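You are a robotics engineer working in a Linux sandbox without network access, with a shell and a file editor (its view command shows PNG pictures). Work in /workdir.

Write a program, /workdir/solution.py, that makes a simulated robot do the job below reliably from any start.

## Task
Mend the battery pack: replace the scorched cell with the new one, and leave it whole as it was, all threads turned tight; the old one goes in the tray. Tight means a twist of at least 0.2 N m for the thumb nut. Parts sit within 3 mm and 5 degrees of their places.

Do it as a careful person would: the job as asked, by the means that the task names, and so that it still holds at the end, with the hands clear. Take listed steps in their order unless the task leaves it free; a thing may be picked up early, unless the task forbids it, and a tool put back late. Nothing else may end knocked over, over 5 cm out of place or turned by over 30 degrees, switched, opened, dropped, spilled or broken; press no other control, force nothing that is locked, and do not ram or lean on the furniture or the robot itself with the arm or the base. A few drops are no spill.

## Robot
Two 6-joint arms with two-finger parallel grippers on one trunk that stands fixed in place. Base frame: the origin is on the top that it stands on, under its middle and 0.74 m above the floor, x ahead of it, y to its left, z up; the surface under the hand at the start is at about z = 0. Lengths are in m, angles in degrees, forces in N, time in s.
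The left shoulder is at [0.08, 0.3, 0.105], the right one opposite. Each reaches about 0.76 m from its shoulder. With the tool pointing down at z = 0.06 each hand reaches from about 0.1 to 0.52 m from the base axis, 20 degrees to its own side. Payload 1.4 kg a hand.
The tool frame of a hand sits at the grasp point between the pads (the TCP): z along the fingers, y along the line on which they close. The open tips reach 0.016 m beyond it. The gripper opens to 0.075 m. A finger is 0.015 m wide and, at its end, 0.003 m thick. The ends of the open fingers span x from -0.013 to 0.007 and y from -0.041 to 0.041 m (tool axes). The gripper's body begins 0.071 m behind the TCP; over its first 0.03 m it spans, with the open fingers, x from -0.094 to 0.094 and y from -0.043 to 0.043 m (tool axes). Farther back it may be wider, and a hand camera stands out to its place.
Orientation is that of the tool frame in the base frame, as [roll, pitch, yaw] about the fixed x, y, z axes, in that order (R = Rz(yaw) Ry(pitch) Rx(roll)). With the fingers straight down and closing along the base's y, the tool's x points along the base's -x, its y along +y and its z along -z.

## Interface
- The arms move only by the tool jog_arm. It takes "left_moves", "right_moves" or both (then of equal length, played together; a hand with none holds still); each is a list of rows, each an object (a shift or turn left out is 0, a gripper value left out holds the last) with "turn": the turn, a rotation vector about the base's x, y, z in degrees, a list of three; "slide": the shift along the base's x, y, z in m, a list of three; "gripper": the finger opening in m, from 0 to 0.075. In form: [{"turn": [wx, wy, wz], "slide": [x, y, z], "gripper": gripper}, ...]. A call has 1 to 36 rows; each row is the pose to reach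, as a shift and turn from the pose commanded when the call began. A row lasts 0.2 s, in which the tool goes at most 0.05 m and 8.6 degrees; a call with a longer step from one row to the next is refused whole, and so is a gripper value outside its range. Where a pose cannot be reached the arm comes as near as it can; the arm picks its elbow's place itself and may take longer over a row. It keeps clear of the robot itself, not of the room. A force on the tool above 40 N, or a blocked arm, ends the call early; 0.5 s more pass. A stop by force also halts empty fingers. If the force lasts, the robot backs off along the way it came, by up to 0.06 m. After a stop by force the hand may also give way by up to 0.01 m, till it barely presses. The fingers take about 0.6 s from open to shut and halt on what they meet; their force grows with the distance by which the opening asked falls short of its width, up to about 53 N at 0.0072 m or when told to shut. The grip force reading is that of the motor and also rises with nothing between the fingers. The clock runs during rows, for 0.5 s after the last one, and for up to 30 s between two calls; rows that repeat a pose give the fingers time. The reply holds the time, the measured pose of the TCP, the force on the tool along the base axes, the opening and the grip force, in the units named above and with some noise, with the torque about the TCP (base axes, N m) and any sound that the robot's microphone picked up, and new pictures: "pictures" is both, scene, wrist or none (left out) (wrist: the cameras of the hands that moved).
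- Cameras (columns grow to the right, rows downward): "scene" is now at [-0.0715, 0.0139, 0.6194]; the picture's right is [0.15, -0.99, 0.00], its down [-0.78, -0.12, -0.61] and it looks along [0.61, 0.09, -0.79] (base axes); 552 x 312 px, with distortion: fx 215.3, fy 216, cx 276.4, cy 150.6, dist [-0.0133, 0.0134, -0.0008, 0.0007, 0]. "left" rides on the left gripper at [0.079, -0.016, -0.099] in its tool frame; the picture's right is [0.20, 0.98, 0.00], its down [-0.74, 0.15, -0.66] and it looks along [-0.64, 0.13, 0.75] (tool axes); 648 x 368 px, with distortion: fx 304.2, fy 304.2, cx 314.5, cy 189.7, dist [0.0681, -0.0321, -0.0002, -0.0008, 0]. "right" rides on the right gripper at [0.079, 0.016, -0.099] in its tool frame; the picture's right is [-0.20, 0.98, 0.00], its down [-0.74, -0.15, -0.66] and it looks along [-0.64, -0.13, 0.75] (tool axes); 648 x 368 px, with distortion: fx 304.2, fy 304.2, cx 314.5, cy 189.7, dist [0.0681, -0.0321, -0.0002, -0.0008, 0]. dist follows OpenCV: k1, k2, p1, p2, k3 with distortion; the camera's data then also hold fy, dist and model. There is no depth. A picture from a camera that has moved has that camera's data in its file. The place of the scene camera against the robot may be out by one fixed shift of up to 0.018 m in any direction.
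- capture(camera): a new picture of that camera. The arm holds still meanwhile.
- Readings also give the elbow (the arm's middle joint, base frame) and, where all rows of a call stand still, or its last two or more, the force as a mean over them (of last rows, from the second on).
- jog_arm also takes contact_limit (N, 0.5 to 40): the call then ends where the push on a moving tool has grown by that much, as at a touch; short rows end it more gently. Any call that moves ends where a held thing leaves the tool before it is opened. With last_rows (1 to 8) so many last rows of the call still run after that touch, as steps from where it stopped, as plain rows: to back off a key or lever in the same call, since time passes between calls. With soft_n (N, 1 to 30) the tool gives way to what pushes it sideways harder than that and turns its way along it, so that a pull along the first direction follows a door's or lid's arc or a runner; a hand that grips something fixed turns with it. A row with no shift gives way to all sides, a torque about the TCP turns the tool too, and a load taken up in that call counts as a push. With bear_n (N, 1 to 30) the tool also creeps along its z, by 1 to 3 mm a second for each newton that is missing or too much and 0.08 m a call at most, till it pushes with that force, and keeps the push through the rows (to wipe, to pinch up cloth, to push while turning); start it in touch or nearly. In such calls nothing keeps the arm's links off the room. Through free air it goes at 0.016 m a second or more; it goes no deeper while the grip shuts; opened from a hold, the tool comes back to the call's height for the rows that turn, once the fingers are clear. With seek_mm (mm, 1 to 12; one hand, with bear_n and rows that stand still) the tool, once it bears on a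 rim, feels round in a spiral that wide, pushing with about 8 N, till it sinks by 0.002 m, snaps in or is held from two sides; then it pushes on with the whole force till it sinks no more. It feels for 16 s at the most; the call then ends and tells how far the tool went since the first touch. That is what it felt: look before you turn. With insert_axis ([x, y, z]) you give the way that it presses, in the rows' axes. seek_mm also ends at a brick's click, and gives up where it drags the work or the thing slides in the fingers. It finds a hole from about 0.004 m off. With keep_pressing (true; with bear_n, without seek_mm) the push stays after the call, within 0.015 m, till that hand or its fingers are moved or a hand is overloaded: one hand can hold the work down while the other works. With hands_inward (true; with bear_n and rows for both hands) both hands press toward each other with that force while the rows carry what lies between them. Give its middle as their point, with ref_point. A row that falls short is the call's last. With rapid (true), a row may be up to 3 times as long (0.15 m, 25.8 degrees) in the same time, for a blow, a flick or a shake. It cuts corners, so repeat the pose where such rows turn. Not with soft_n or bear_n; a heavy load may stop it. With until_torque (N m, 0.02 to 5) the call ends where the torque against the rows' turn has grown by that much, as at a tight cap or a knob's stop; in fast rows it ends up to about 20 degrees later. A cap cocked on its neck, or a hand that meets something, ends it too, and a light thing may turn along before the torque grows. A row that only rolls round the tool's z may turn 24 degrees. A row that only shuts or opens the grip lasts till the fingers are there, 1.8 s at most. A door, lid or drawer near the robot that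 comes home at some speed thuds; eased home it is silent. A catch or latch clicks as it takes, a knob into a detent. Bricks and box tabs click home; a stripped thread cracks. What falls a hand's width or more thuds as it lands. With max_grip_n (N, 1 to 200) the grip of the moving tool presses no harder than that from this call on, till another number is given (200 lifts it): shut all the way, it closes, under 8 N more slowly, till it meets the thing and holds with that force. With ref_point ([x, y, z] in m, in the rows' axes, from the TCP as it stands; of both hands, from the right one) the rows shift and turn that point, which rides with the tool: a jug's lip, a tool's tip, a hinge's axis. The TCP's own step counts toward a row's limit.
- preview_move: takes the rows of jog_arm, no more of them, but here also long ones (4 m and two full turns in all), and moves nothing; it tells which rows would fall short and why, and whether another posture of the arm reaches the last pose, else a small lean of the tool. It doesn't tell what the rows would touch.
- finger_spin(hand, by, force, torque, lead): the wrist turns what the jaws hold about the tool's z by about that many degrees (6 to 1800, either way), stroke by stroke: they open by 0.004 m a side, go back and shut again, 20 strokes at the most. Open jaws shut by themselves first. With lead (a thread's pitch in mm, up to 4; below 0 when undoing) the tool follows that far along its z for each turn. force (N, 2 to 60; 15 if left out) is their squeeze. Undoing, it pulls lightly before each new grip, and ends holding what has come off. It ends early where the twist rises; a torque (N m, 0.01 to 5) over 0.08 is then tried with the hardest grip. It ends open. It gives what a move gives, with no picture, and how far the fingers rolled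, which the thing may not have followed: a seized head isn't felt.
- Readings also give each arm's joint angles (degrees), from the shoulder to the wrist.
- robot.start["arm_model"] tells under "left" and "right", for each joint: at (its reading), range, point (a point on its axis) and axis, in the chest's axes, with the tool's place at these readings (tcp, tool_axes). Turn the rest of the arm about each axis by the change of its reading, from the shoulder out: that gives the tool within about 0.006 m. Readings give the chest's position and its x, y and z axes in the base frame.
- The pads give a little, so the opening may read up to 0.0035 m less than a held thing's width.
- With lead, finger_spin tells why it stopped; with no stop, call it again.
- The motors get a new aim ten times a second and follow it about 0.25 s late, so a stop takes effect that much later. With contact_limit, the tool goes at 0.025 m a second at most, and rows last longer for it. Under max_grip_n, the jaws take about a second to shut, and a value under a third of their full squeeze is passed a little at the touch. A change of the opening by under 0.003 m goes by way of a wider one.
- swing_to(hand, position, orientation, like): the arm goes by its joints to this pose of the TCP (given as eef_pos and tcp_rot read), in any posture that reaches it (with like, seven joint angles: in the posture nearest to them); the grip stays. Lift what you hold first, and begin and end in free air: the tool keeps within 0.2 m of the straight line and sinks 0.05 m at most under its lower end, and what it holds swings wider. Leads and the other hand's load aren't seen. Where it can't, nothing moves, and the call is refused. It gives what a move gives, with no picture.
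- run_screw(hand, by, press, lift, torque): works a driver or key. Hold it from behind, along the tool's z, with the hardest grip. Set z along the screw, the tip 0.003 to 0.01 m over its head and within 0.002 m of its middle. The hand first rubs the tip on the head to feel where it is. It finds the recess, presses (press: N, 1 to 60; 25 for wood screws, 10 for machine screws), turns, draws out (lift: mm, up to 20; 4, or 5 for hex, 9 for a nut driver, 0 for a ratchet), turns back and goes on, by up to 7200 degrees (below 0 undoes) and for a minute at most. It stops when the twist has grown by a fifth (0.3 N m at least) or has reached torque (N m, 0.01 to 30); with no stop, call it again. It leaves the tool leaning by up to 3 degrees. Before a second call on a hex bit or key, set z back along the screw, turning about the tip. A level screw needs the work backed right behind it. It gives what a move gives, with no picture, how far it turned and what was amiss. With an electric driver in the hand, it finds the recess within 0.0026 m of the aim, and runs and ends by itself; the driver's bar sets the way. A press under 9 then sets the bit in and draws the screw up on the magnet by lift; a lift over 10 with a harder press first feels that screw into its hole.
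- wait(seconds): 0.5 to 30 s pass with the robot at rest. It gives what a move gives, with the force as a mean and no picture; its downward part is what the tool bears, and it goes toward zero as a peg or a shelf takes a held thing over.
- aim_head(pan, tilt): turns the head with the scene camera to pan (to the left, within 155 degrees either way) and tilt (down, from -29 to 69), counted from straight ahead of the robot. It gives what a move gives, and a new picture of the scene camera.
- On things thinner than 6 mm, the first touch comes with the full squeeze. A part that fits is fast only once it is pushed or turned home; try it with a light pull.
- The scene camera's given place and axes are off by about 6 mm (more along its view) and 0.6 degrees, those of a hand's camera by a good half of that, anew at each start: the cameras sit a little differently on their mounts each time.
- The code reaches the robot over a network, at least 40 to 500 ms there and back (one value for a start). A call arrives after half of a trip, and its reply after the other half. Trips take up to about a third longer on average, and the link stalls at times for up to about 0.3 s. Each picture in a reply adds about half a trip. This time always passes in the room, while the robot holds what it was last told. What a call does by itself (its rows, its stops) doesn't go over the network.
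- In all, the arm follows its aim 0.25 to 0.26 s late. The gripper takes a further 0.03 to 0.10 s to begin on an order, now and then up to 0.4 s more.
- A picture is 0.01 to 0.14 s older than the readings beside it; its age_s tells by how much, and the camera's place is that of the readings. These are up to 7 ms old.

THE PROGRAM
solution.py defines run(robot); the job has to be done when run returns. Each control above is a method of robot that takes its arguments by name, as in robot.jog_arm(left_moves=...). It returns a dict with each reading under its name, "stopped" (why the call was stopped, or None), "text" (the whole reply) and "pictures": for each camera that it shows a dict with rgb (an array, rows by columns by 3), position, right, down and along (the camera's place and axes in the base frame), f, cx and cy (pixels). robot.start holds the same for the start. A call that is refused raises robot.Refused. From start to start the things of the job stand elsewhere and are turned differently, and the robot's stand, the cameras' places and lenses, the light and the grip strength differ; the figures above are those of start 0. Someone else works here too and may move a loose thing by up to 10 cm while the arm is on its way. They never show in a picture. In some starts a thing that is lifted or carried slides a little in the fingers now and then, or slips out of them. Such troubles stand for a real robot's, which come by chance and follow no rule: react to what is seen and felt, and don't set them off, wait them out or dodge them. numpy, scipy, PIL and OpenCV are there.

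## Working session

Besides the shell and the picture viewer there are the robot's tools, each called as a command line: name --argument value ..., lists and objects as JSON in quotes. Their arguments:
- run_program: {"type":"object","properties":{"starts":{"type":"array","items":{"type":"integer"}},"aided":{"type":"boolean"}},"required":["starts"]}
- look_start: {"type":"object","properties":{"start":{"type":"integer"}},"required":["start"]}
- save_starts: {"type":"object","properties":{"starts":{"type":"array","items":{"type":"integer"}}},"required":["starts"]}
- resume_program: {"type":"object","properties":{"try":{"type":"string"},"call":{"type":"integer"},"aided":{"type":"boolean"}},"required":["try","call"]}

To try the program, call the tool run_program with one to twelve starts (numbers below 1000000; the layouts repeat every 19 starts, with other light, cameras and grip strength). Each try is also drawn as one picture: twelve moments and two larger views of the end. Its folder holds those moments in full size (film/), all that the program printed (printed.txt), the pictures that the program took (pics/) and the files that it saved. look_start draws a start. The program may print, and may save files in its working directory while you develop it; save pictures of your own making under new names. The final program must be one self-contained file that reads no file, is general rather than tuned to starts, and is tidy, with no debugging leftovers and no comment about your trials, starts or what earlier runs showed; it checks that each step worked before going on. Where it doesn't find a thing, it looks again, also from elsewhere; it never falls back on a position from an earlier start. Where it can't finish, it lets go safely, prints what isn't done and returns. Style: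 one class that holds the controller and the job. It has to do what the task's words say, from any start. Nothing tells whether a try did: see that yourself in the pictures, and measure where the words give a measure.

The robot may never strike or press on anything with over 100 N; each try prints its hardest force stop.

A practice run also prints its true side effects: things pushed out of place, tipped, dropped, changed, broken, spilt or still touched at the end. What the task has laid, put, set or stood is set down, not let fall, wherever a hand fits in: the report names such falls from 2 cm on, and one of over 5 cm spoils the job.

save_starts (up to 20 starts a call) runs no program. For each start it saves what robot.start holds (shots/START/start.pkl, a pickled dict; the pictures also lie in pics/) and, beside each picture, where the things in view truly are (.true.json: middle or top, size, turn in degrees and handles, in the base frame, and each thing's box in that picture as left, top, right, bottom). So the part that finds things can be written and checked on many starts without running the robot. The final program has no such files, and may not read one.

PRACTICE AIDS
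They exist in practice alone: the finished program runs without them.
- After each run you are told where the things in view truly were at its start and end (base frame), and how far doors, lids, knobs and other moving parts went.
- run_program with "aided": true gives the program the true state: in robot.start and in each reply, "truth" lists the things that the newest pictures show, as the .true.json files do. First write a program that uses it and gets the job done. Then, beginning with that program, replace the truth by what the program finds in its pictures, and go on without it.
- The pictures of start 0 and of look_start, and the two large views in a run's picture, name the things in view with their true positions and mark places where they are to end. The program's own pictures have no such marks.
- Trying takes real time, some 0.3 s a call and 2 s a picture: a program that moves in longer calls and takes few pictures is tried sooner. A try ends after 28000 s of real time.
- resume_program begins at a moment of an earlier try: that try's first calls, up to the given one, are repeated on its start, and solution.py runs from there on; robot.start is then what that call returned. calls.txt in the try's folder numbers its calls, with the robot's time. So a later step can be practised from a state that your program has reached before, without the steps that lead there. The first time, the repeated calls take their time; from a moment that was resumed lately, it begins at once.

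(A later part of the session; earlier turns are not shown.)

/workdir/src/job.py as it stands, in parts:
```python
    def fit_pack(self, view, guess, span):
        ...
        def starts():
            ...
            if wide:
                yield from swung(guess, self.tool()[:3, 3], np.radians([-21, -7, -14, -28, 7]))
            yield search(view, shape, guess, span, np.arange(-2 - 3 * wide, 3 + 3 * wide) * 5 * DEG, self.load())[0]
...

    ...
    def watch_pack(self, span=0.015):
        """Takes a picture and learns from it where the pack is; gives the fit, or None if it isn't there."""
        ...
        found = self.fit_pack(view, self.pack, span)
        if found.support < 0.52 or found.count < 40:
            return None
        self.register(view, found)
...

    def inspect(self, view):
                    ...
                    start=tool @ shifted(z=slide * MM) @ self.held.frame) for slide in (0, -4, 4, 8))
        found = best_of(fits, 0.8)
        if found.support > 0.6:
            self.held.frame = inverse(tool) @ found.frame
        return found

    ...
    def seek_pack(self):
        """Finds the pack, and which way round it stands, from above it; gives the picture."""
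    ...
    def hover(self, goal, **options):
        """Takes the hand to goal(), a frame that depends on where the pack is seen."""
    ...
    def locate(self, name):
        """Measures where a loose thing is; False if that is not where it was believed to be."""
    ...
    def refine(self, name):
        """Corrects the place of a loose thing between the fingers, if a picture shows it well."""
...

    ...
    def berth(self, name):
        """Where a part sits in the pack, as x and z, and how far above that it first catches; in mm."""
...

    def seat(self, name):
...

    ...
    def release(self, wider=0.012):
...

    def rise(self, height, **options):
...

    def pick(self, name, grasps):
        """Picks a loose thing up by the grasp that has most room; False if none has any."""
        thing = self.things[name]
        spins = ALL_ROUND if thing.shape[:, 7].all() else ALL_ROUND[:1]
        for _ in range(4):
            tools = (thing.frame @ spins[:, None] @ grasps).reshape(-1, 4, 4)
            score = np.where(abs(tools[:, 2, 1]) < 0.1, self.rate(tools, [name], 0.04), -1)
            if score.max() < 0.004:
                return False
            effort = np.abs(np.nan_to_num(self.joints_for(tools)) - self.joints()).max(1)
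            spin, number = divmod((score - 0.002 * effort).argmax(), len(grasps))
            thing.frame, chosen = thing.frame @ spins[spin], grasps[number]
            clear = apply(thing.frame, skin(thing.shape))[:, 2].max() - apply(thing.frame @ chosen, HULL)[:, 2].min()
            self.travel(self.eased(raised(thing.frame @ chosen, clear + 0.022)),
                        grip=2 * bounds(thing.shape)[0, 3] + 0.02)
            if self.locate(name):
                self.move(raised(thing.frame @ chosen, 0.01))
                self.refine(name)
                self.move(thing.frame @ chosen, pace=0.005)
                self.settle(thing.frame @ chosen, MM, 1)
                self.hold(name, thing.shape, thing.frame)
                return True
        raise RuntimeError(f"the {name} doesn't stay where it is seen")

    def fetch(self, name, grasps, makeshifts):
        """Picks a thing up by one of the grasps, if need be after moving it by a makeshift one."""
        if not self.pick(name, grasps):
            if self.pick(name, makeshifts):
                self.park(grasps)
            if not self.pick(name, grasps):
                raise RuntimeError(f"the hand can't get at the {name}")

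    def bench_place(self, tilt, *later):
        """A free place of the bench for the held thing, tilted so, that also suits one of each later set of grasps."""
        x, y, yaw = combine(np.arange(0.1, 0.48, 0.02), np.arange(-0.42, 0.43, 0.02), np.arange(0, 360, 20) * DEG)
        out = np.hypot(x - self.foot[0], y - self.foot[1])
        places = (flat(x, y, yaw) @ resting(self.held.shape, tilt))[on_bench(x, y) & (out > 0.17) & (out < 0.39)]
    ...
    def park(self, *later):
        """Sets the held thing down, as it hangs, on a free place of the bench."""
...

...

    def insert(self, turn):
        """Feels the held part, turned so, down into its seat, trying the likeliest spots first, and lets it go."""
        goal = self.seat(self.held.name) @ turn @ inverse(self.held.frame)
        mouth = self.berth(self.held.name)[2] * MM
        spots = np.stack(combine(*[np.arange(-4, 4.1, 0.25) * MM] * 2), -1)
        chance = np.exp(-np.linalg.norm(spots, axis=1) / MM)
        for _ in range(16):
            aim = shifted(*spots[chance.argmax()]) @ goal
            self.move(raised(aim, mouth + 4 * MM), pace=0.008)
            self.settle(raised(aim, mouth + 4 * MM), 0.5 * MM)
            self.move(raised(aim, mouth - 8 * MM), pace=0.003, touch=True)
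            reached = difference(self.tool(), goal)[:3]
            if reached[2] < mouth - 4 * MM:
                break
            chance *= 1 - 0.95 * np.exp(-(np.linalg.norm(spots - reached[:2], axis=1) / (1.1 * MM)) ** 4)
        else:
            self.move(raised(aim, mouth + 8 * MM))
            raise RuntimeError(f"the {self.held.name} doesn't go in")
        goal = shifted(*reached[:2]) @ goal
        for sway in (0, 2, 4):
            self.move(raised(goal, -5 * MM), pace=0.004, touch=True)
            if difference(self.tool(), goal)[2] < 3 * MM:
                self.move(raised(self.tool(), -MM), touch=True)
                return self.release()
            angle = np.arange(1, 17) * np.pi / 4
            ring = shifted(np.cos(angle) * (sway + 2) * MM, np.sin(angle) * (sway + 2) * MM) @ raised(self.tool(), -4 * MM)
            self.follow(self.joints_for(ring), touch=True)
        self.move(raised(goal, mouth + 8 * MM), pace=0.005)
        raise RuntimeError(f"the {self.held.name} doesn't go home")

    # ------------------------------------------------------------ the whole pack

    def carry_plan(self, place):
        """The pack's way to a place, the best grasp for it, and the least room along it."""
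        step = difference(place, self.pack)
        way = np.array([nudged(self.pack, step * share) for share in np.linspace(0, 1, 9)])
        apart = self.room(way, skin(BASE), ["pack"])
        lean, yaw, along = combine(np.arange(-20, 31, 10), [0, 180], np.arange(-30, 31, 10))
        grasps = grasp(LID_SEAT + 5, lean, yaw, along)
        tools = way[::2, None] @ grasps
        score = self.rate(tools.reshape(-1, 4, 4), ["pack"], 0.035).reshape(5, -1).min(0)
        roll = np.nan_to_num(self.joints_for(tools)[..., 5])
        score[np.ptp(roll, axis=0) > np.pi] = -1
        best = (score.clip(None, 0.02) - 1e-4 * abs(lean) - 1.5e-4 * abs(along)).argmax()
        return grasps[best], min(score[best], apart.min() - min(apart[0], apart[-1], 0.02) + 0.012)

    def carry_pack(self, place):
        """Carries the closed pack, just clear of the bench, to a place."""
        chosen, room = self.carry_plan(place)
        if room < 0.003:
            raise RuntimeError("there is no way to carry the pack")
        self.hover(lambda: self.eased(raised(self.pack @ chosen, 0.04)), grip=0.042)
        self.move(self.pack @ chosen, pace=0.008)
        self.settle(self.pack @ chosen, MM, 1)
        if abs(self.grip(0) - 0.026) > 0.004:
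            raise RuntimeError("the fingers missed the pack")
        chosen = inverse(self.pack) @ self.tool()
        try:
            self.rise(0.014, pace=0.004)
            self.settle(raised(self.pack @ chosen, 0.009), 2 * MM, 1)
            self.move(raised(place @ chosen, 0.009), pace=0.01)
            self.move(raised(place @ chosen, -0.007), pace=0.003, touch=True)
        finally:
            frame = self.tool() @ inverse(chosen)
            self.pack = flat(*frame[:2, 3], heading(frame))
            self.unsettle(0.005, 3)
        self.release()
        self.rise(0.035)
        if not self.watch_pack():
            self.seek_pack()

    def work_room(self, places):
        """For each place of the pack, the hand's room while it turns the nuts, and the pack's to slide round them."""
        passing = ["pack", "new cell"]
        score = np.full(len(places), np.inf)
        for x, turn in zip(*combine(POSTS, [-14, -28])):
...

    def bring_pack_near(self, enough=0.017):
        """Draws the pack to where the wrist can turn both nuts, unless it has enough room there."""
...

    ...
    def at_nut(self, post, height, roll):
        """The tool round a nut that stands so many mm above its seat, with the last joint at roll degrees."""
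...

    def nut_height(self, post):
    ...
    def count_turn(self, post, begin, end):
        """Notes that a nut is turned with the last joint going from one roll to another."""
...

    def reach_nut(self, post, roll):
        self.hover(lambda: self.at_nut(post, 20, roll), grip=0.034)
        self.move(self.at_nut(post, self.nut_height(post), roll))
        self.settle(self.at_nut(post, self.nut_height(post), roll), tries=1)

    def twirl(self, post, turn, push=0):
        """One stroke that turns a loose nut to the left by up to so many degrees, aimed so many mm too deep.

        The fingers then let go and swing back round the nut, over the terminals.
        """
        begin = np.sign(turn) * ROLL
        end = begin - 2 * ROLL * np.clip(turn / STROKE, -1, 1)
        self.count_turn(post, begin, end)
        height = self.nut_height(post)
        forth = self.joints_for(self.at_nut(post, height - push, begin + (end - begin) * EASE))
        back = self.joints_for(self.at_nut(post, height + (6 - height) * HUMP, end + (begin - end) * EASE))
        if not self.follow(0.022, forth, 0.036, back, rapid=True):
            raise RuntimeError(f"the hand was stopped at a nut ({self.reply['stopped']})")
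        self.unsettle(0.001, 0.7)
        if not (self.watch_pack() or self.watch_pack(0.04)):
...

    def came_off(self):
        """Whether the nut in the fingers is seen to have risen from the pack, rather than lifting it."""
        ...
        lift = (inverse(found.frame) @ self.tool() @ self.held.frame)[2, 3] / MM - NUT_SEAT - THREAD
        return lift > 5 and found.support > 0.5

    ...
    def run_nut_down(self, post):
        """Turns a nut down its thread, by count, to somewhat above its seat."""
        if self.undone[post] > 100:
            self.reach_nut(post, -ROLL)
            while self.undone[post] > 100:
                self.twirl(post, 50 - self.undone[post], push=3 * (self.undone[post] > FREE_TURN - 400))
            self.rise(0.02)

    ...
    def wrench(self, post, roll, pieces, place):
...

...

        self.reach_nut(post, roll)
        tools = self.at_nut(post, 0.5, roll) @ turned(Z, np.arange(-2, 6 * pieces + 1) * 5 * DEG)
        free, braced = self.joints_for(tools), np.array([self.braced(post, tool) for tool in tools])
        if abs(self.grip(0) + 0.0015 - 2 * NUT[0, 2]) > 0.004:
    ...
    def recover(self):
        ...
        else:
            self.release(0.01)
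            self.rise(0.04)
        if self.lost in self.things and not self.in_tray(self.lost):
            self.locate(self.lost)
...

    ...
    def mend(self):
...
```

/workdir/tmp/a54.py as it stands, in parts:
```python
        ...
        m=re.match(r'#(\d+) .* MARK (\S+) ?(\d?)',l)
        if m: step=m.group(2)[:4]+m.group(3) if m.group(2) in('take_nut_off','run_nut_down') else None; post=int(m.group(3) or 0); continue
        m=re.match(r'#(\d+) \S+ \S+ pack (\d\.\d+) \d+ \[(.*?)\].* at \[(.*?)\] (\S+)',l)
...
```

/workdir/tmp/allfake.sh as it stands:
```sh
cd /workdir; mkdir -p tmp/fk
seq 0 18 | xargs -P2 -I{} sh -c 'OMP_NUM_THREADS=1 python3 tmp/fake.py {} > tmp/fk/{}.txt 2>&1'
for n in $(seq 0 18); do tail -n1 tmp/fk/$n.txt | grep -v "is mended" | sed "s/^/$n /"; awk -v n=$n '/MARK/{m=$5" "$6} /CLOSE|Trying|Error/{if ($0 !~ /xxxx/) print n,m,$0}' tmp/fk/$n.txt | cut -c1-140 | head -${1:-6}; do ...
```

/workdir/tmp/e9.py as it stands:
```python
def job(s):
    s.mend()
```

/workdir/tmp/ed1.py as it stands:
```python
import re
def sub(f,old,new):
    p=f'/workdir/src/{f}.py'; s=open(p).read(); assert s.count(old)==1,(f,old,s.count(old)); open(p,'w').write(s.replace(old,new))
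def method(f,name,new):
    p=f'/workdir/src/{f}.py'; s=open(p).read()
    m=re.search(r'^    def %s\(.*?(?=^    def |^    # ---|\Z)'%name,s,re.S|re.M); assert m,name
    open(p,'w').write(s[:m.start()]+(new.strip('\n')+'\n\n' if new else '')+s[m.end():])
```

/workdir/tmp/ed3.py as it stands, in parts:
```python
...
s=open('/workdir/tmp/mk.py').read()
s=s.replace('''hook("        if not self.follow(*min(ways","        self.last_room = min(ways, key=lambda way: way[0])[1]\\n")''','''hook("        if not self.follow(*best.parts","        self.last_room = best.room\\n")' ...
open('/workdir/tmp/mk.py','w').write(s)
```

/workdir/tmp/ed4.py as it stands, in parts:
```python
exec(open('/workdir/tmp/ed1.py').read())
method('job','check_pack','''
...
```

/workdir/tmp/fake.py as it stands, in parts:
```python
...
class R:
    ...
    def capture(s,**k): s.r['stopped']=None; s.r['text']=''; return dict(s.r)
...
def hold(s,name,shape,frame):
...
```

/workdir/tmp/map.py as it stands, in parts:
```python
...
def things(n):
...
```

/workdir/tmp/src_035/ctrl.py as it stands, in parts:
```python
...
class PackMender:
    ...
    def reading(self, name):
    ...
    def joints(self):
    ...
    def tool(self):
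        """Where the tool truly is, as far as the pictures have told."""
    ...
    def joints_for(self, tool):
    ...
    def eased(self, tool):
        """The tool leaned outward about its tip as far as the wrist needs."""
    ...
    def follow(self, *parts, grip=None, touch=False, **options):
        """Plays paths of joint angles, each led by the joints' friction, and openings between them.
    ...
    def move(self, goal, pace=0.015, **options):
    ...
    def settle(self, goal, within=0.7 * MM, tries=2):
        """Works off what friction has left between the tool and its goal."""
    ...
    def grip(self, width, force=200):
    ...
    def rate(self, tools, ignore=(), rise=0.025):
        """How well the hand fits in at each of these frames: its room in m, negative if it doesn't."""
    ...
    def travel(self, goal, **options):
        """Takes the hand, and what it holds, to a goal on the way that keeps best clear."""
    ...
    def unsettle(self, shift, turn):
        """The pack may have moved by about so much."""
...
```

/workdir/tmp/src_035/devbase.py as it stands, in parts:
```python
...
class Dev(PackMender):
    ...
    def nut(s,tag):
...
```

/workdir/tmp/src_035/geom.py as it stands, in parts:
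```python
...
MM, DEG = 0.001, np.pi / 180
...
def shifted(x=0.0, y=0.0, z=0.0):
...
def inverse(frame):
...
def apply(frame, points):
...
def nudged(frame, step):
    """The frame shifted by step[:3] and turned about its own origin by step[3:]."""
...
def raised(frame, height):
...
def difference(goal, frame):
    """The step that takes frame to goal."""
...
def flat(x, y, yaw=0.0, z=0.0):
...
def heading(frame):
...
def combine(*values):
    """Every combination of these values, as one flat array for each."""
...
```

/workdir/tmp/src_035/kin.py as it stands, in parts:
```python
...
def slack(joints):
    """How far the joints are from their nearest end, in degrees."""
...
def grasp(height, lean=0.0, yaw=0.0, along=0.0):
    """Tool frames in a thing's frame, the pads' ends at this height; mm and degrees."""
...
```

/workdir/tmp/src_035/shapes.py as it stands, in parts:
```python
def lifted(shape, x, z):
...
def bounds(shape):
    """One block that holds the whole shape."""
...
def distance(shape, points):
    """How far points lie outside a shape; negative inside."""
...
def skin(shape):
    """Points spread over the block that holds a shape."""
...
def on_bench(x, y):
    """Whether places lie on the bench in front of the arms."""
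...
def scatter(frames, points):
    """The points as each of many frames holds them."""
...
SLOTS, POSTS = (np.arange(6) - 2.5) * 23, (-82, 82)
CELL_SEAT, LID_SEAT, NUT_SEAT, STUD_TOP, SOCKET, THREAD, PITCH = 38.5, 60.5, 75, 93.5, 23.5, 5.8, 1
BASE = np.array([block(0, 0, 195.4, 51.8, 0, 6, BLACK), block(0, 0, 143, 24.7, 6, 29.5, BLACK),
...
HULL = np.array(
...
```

```bash
cd /workdir; cat > tmp/ed5.py <<'E'
exec(open('/workdir/tmp/ed1.py').read())
sub('job',"np.radians([-21, -7, -14, -28, 7])","np.radians([-21, -7, -14, -28, 7, 16, 26])")
sub('job',"""        if found.support < 0.52 or found.count < 40:
""","""        expected = np.linalg.norm(difference(found.frame, self.pack) * [1, 1, 1, 0.1, 0.1, 0.1]) < 0.008
        if found.support < (0.43 if expected else 0.52) or found.count < 40:
""")
sub('job',"""        found = best_of(fits, 0.8)
        if found.support > 0.6:
""","""        found = best_of(fits, 0.8)
        if found.support > 0.6 or found.count > 160:
""")
method('job','pick','''
    def pick(self, name, grasps):
        """Picks a loose thing up by the grasp that has most room; False if none has any."""
        def above(tool):
            clear = apply(thing.frame, skin(thing.shape))[:, 2].max() - apply(tool, HULL)[:, 2].min()
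            return self.eased(raised(tool, clear + 0.022))

        thing = self.things[name]
        spins = ALL_ROUND if thing.shape[:, 7].all() else ALL_ROUND[:1]
        for _ in range(4):
            tools = (thing.frame @ spins[:, None] @ grasps).reshape(-1, 4, 4)
            score = np.where(abs(tools[:, 2, 1]) < 0.14, self.rate(tools, [name], 0.04), -1)
            effort = np.abs(np.nan_to_num(self.joints_for(tools)) - self.joints()).max(1)
            best = next((k for k in np.argsort(0.002 * effort - score)
                         if score[k] > 0.004 and slack(self.joints_for(above(tools[k]))) > 0), None)
            if best is None:
                return False
            thing.frame, chosen = thing.frame @ spins[best // len(grasps)], grasps[best % len(grasps)]
            self.travel(above(tools[best]), grip=2 * bounds(thing.shape)[0, 3] + 0.02)
            if self.locate(name):
                self.move(raised(thing.frame @ chosen, 0.01))
                self.refine(name)
                self.move(thing.frame @ chosen, pace=0.005)
                self.settle(thing.frame @ chosen, MM, 1)
                self.hold(name, thing.shape, thing.frame)
                return True
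        raise RuntimeError(f"the {name} doesn't stay where it is seen")
''')
method('job','fetch','''
    def fetch(self, name, grasps, makeshifts):
        """Picks a thing up by one of the grasps, if need be after moving it by a makeshift one, or the pack off it."""
        for _ in range(3):
            if self.pick(name, grasps):
                return
            if self.pick(name, makeshifts):
                self.park(grasps)
            elif self.apart_from(name, self.pack[None])[0] < 0.06:
                self.shift_pack(name)
        raise RuntimeError(f"the hand can't get at the {name}")
''')
method('job','insert','''
    def insert(self, turn):
        """Feels the held part, turned so, down into its seat, trying the likeliest spots first, and lets it go."""
        name = self.held.name
        goal, mouth = self.seat(name) @ turn @ inverse(self.held.frame), self.berth(name)[2] * MM
        across = np.arange(-4, 4.1, 0.25) * MM
        spots = np.stack(combine(across, across, [0], [0], [0], np.linspace(-1.5, 1.5, 13) * DEG), -1)
        chance = np.exp(-np.linalg.norm(spots * [1, 1, 0, 0, 0, 0.2], axis=1) / MM)
        scale = [1, 1, 0, 0, 0, 0.15 * (name == "lid")]
        for _ in range(12):
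            aim = nudged(goal, spots[chance.argmax()])
            self.move(raised(aim, mouth + 4 * MM), pace=0.008)
            self.settle(raised(aim, mouth + 4 * MM), 0.5 * MM)
            self.move(raised(aim, mouth - 8 * MM), pace=0.003, touch=True)
            reached = difference(self.tool(), goal)
            if reached[2] < mouth - 4.5 * MM:
                break
            chance *= 1 - 0.95 * np.exp(-(np.linalg.norm((spots - reached) * scale, axis=1) / (1.1 * MM)) ** 4)
        else:
            self.move(raised(aim, mouth + 8 * MM))
            raise RuntimeError(f"the {name} doesn't go in")
        goal = nudged(goal, reached * np.sign(scale))
        for sway in (2 * MM, 4 * MM, None):
            self.move(raised(goal, -5 * MM), pace=0.004, touch=True)
            if difference(self.tool(), goal)[2] < 3 * MM:
                self.move(raised(self.tool(), -MM), touch=True)
                return self.release()
            if sway:
                angle = np.arange(1, 17) * np.pi / 4
                ring = shifted(np.cos(angle) * sway, np.sin(angle) * sway) @ raised(self.tool(), -2 * MM)
                self.follow(self.joints_for(ring), touch=True)
        self.move(raised(self.tool(), mouth + 8 * MM - difference(self.tool(), goal)[2]), pace=0.005)
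        raise RuntimeError(f"the {name} doesn't go home")
''')
method('job','carry_plan','''
    def carry_plan(self, place):
        """The pack's way to a place: the best grasp for it, how far above that the fingers are clear, and the room."""
        step = difference(place, self.pack)
        way = np.array([nudged(self.pack, step * share) for share in np.linspace(0, 1, 9)])
        apart = self.room(way, skin(BASE), ["pack"])
        height, leans, clear = (LID_SEAT + 5, np.arange(-20, 31, 10), 0.04) if "lid" in self.fitted else (23, [0], 0.07)
        lean, yaw, along = combine(leans, [0, 180], np.arange(-30, 31, 10))
        grasps = grasp(height, lean, yaw, along)
        tools = way[::2, None] @ grasps
        score = self.rate(tools.reshape(-1, 4, 4), ["pack"], clear - 0.005).reshape(5, -1).min(0)
        roll = np.nan_to_num(self.joints_for(tools)[..., 5])
        score[np.ptp(roll, axis=0) > np.pi] = -1
        best = (score.clip(None, 0.02) - 1e-4 * abs(lean) - 1.5e-4 * abs(along)).argmax()
        return grasps[best], clear, min(score[best], apart.min() - min(apart[0], apart[-1], 0.02) + 0.012)
''')
method('job','carry_pack','''
    def carry_pack(self, place):
        """Takes the pack to a place: just clear of the bench while both nuts hold it together, else sliding."""
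        chosen, clear, room = self.carry_plan(place)
        if room < 0.003:
            raise RuntimeError("there is no way to carry the pack")
        self.hover(lambda: self.eased(raised(self.pack @ chosen, clear)), grip=0.042)
        self.move(self.pack @ chosen, pace=0.008)
        self.settle(self.pack @ chosen, MM, 1)
        if abs(self.grip(0) - 0.025) > 0.004:
            raise RuntimeError("the fingers missed the pack")
        chosen, lift = inverse(self.pack) @ self.tool(), 0.009 * (max(self.undone) < 100)
        try:
            if lift:
                self.rise(lift + 0.005, pace=0.004)
                self.settle(raised(self.pack @ chosen, lift), 2 * MM, 1)
            self.move(raised(place @ chosen, lift), pace=0.01)
            if lift:
                self.move(raised(place @ chosen, -0.007), pace=0.003, touch=True)
        finally:
            frame = self.tool() @ inverse(chosen)
            self.pack = flat(*frame[:2, 3], heading(frame))
            self.unsettle(0.005, 3)
        self.release()
        self.rise(clear - 0.005)
        if not self.watch_pack():
            self.seek_pack()
''')
sub('job','''        passing = ["pack", "new cell"]
''','''        passing = ["pack", "new cell", "lid", "nut 0", "nut 1"]
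''')
method('job','bring_pack_near','''
    def apart_from(self, name, places):
        """How far a loose thing lies from the pack at each of these places."""
        thing = self.things[name]
        return distance(bounds(BASE), scatter(np.linalg.inv(places) @ thing.frame, skin(thing.shape))).min(-1)

    def shift_pack(self, *crowded):
        """Draws the pack to where the wrist can turn both nuts, and well off the loose things named."""
        x, y, turn = combine(*[np.arange(-0.2, 0.21, 0.02)] * 2, np.arange(-60, 61, 15) * DEG)
        places = flat(x + self.pack[0, 3], y + self.pack[1, 3], turn + heading(self.pack))
        ends = scatter(places, np.array([[-0.1, 0, 0], [0.1, 0, 0]]))
        score = np.min([self.work_room(places), self.room(places, skin(BASE), ["pack"]),
                        *(self.apart_from(name, places) - 0.045 for name in crowded)], axis=0).clip(None, 0.03)
        score[~on_bench(ends[..., 0], ends[..., 1]).all(1)] = -1
        order = np.argsort(0.1 * np.hypot(x, y) + 0.008 * abs(turn) - score)
        for place in places[order[score[order] > 0.012]][:300]:
            if self.carry_plan(place)[2] > 0.008:
                return self.carry_pack(place)
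        raise RuntimeError("there is no better place for the pack")

    def bring_pack_near(self, enough=0.017):
        if self.work_room(self.pack[None])[0] < enough:
            self.shift_pack()
''')
method('job','reach_nut','''
    def reach_nut(self, post, roll):
        """Lowers the open fingers round a nut."""
        self.hover(lambda: self.at_nut(post, 20, roll), grip=0.034)
        self.settle(self.at_nut(post, 20, roll), 3 * MM, 1)
        self.move(self.at_nut(post, self.nut_height(post), roll))
        self.settle(self.at_nut(post, self.nut_height(post), roll), tries=1)

    def keep_to_nut(self, post, roll):
        """Sees that the open fingers stand round a nut, whose pack may have shifted."""
        for _ in range(3):
            goal = self.at_nut(post, self.nut_height(post), roll)
            miss = np.linalg.norm(difference(goal, self.tool())[:3])
            if miss < 0.0065:
                return self.settle(goal, 3.5 * MM, 1)
            self.rise(0.02)
            self.reach_nut(post, roll)
        raise RuntimeError(f"the fingers don't get round the nut {post}")
''')
sub('job','''        begin = np.sign(turn) * ROLL
        end = begin - 2 * ROLL * np.clip(turn / STROKE, -1, 1)
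''','''        begin = np.sign(turn) * ROLL
        end = begin - 2 * ROLL * np.clip(turn / STROKE, -1, 1)
        self.keep_to_nut(post, begin)
''')
sub('job',"return lift > 5 and found.support > 0.5","return lift > 5 and found.support > 0.42")
method('job','take_nut_off','''
    def draw_nut(self, post, turn):
        """Undoes a nut by so many degrees in one grip and lifts it; if it doesn't come off, lets it go again.

        A nut that jams against the top of its thread is turned back in.
        """
        name, height = f"nut {post}", self.nut_height(post)
        rolls = np.linspace(ROLL, ROLL - 2 * ROLL * turn / STROKE, 21)
        self.keep_to_nut(post, ROLL)
        self.count_turn(post, ROLL, rolls[-1])
        self.hold(name, NUT, raised(self.seat(name), (height - THREAD) * MM))
        jammed = not self.follow(self.joints_for(self.at_nut(post, THREAD, rolls[1:])), rapid=True, until_torque=0.08)
        self.rise(0.014, pace=0.003)
        if self.came_off():
            return True
        self.held, self.fitted[name] = None, lifted(NUT, POSTS[post], NUT_SEAT + THREAD)
        self.move(self.at_nut(post, THREAD, self.joints()[5] / DEG), pace=0.004)
        self.release(0.011)
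        self.rise(0.016)
        if jammed:
            self.undone[post] = FREE_TURN
            self.reach_nut(post, -ROLL)
            self.twirl(post, -170, push=3)
            self.rise(0.016)
        return False

    def take_nut_off(self, post):
        """Undoes a nut by count, and on until it can be lifted off, and parks it."""
        if f"nut {post}" not in self.fitted:
            return
        self.bring_pack_near(0.003)
        for _ in range(6):
            self.reach_nut(post, ROLL)
            while self.undone[post] < FREE_TURN - 200:
                self.twirl(post, FREE_TURN - 170 - self.undone[post])
            if self.draw_nut(post, np.clip(FREE_TURN + 66 - self.undone[post], 120, STROKE)):
                self.undone[post] = FREE_TURN
                self.rise(0.01, pace=0.005)
                self.watch_pack(0.04)
                return self.park()
        raise RuntimeError(f"the nut {post} doesn't come off")
''')
sub('job','''        if self.undone[post] > 100:
            self.reach_nut(post, -ROLL)
''','''        if self.undone[post] > 100:
            self.bring_pack_near(0.003)
            self.reach_nut(post, -ROLL)
''')
sub('job','''        self.reach_nut(post, roll)
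        tools = self.at_nut(post, 0.5, roll)''','''        self.reach_nut(post, roll)
        self.keep_to_nut(post, roll)
        tools = self.at_nut(post, 0.5, roll)''')
sub('job','''            self.release(0.01)
            self.rise(0.04)
''','''            self.release(0.01 * (self.reading("grasp_force") > 5))
            self.rise(np.clip(0.14 - self.tool()[2, 3], 0, 0.04))
''')
E
python3 tmp/ed5.py && python3 tmp/mk.py tmp/e9.py && cat tmp/fake.py
```

```text
# kinematic stand-in: perfect arm, perfect sight; reports the least room on the way
import pickle,sys,json,glob,copy,numpy as np,time
sys.path.insert(0,'/workdir/tmp')
G={}; exec(open('/workdir/solution.py').read(),G); globals().update({k:v for k,v in G.items() if k[:2]!='__'})
from map import things
exec('def true_things'+open('/workdir/tmp/lay.py').read().split('def true_things')[1].split('if __name__')[0])
class R:
    class Refused(Exception): pass
    def __init__(s,n):
        s.start=pickle.load(open(f'/workdir/shots/{n}/start.pkl','rb')); s.r=dict(s.start); s.width=0.024
    def jog_arm(s,**k):
        for h in('left','right'):
            if h+'_moves' in k:
                m=k[h+'_moves']; assert len(m)<=36
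                s.r[h+'_eef_pos']=(np.array(s.r[h+'_eef_pos'])+m[-1]['slide']).tolist()
                s.r[h+'_tcp_rot']=(Rotation.from_rotvec(m[-1]['turn'],degrees=True)*Rotation.from_euler('xyz',s.r[h+'_tcp_rot'],degrees=True)).as_euler('xyz',degrees=True).tolist()
                for r in m:
                    if 'gripper' in r: s.r[h+'_finger_gap']=r['gripper'] or s.width
                s.r['time_s']+=0.2*len(m)+0.7
        s.r['stopped']='torque' if k.get('until_torque',0)>0.1 else None; s.r['text']=''; return dict(s.r)
    def capture(s,**k): s.r['stopped']=None; s.r['text']=''; return dict(s.r)
    def wait(s,**k): return s.capture()
n=int(sys.argv[1]); T=true_things(n); D=Dev; D.fake=1
ok=lambda f: Record(support=1.0,count=999,frame=f)
D.fit_pack=lambda s,v,*a,**k: ok(s.pack); D.save=lambda s:None; D.register=lambda s,*a:None; D.inspect=lambda s,v:None
D.look=lambda s,**k:None; D.sight=lambda s,*a,**k:True; D.scorched_slot=lambda s,v:3
def survey(s): s.surveyed={k:Record(shape=sh,frame=F,score=1) for k,(sh,F) in T.items()}
D.survey=survey; D.refine=lambda s,n:None; D.came_off=lambda s:True
def hold(s,name,shape,frame):
    s.robot.width=2*bounds(shape)[0,3]-0.001; PackMender.hold(s,name,shape,frame); s.robot.width=0.0245
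D.hold=hold
def wp(s,*a):
    f=sys._getframe(1)
    if f.f_code.co_name=='wrench' and f.f_locals['now']>=8+12*(f.f_locals['pieces']>1):
        x=POSTS[f.f_locals['post']]*MM; s.pack=s.pack@shifted(x)@turned(Z,-20*DEG)@shifted(-x)
    return True
D.check_pack=lambda s:s.seek_pack(); D.watch_pack=wp; D.nuts=lambda s,t:None
orig=D.call
def call(s,control,**k):
    if control=='jog_arm' and s.side:
        t0=s.read_tool(s.side); rows=[np.zeros(6)]+[np.r_[r['slide'],np.radians(r['turn'])] for r in k[s.side+'_moves']]
        K=[nudged(t0,r) for r in rows]
        tools=np.array([nudged(a,difference(b,a)*u) for a,b in zip(K,K[1:]) for u in(.33,.67,1)])
        obs={n:(t.shape,t.frame) for n,t in s.things.items()}; obs['pack']=(s.pack_shape(),s.pack); o=s.obstacles(); obs.update({k:o[k] for k in("stand","idle hand","wall")})
        fr=links(s.foot,backward(s.foot,tools)); P=np.array([f[:,:3,3] for f in fr[2:5]]); arm=np.concatenate([P[0]+(P[1]-P[0])*u for u in np.linspace(0,1,8)]+[P[2]])
        out=[]
        for n,(sh,F) in obs.items():
            for what,cloud,lim in (('hand',scatter(tools,HULL),0.004 if n in('pack','lid','new cell','old cell','nut 0','nut 1') else 0.011),('held',scatter(tools@s.held.frame,outline(s.held.shape,Z,0.01)[0]) if s.held else None,0.004),('arm',arm,0.05)):
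                if cloud is None or (what=='arm' and n=='stand'): continue
                d=distance(sh,apply(inverse(F),cloud)).min()
                if d<lim and (len(rows)>3) and (n not in ('pack','lid','new cell','old cell','nut 0','nut 1') and not (n=='tray' and what=='held' and 'old' in s.held.name) or sys._getframe(3).f_code.co_name=='travel'): out.append('%s-%s %.0f'%(what,n,d*1000))
        if out: print('CLOSE #%d'%(s.n+1),s.side,sys._getframe(3).f_code.co_name,out)
    return orig(s,control,**k)
D.call=call
run(R(n))
```

```bash
cd /workdir; cat > tmp/e23.py <<'E'
_call,_hold=Dev.call,Dev.hold
def hold(s,name,*a):
    _hold(s,name,*a); s.fuse=None
    if not hasattr(s,'dice'): s.dice=np.random.default_rng(int(abs(s.robot.start['left_eef_pos'][0])*1e5+abs(s.robot.start['right_tcp_rot'][1])*100)); s.tried=set()
    key=(name,s.step)
    if key not in s.tried:
        s.tried.add(key)
        if s.dice.random()<0.4: s.fuse=int(s.dice.integers(2,34))
def call(s,control,**k):
    names=[sys._getframe(i).f_code.co_name for i in range(1,6)] if control=='jog_arm' else []
    if control=='jog_arm' and s.held and getattr(s,'fuse',None) is not None and 'draw_nut' not in names and 'insert' not in names:
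        rows=k[s.side+'_moves']
        if s.fuse<len(rows):
            rows=[dict(r) for r in rows[:s.fuse+2]]; rows[s.fuse]['gripper']=s.held.gap+0.008; s.fuse=None
            _call(s,control,**{s.side+'_moves':rows}); at=(s.tool()@s.held.frame)[:3,3]; seat=s.seat(s.held.name)[:3,3]
            s.dropped=s.held.name
            _call(s,'wait',seconds=1.5)
            r=_call(s,control,**{s.side+'_moves':[{'gripper':0.0}]*3})
            T=s.robot.capture(camera='scene').get('truth',[])+s.robot.capture(camera=s.side).get('truth',[]); s.n+=2
            word={'nut':'nut','lid':'spacer','old':'scorched','new':'cell'}[s.held.name[:3]]
            T=sorted([t for t in T if word in t['name'] and 'centre' in t and (word!='cell' or t['tilt']>5 or t['centre'][2]<0.036)],key=lambda t:np.linalg.norm((t['centre']-at)[:2]))[:1]
            print('DROP #%d'%s.n,s.held.name,s.step,'from',(at*1000).round(),'off seat',((at-seat)*1000).round(),'->',[(t['name'],(np.array(t['centre'])*1000).round().tolist(),'tilt',t['tilt'],'in pack',(apply(inverse(s.pack),np.array(t['centre']))*1000).round().tolist()) for t in T])
            return r
        s.fuse-=len(rows)
    return _call(s,control,**k)
_attempt=Dev.attempt
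def attempt(s,step,*a):
    s.step=step.__name__; return _attempt(s,step,*a)
Dev.call,Dev.hold,Dev.attempt=call,hold,attempt
Dev.nuts=lambda s,t:None
def job(s):
    s.mend()
E
bash tmp/allfake.sh 4 | grep -v "hand-pack [1-4]'\]" | head -30
```

```text
7 stand_up new CLOSE #23 right travel ['hand-stand 10']
14 stand_up new CLOSE #24 right travel ['hand-stand 11']
```

```bash
cd /workdir; python3 tmp/mk.py tmp/e23.py; python3 -c "
import ast;ast.parse(open('/workdir/solution.py').read())"; rm -rf tmp/src_039; cp -r src tmp/src_039
```

```text
(no output)
```

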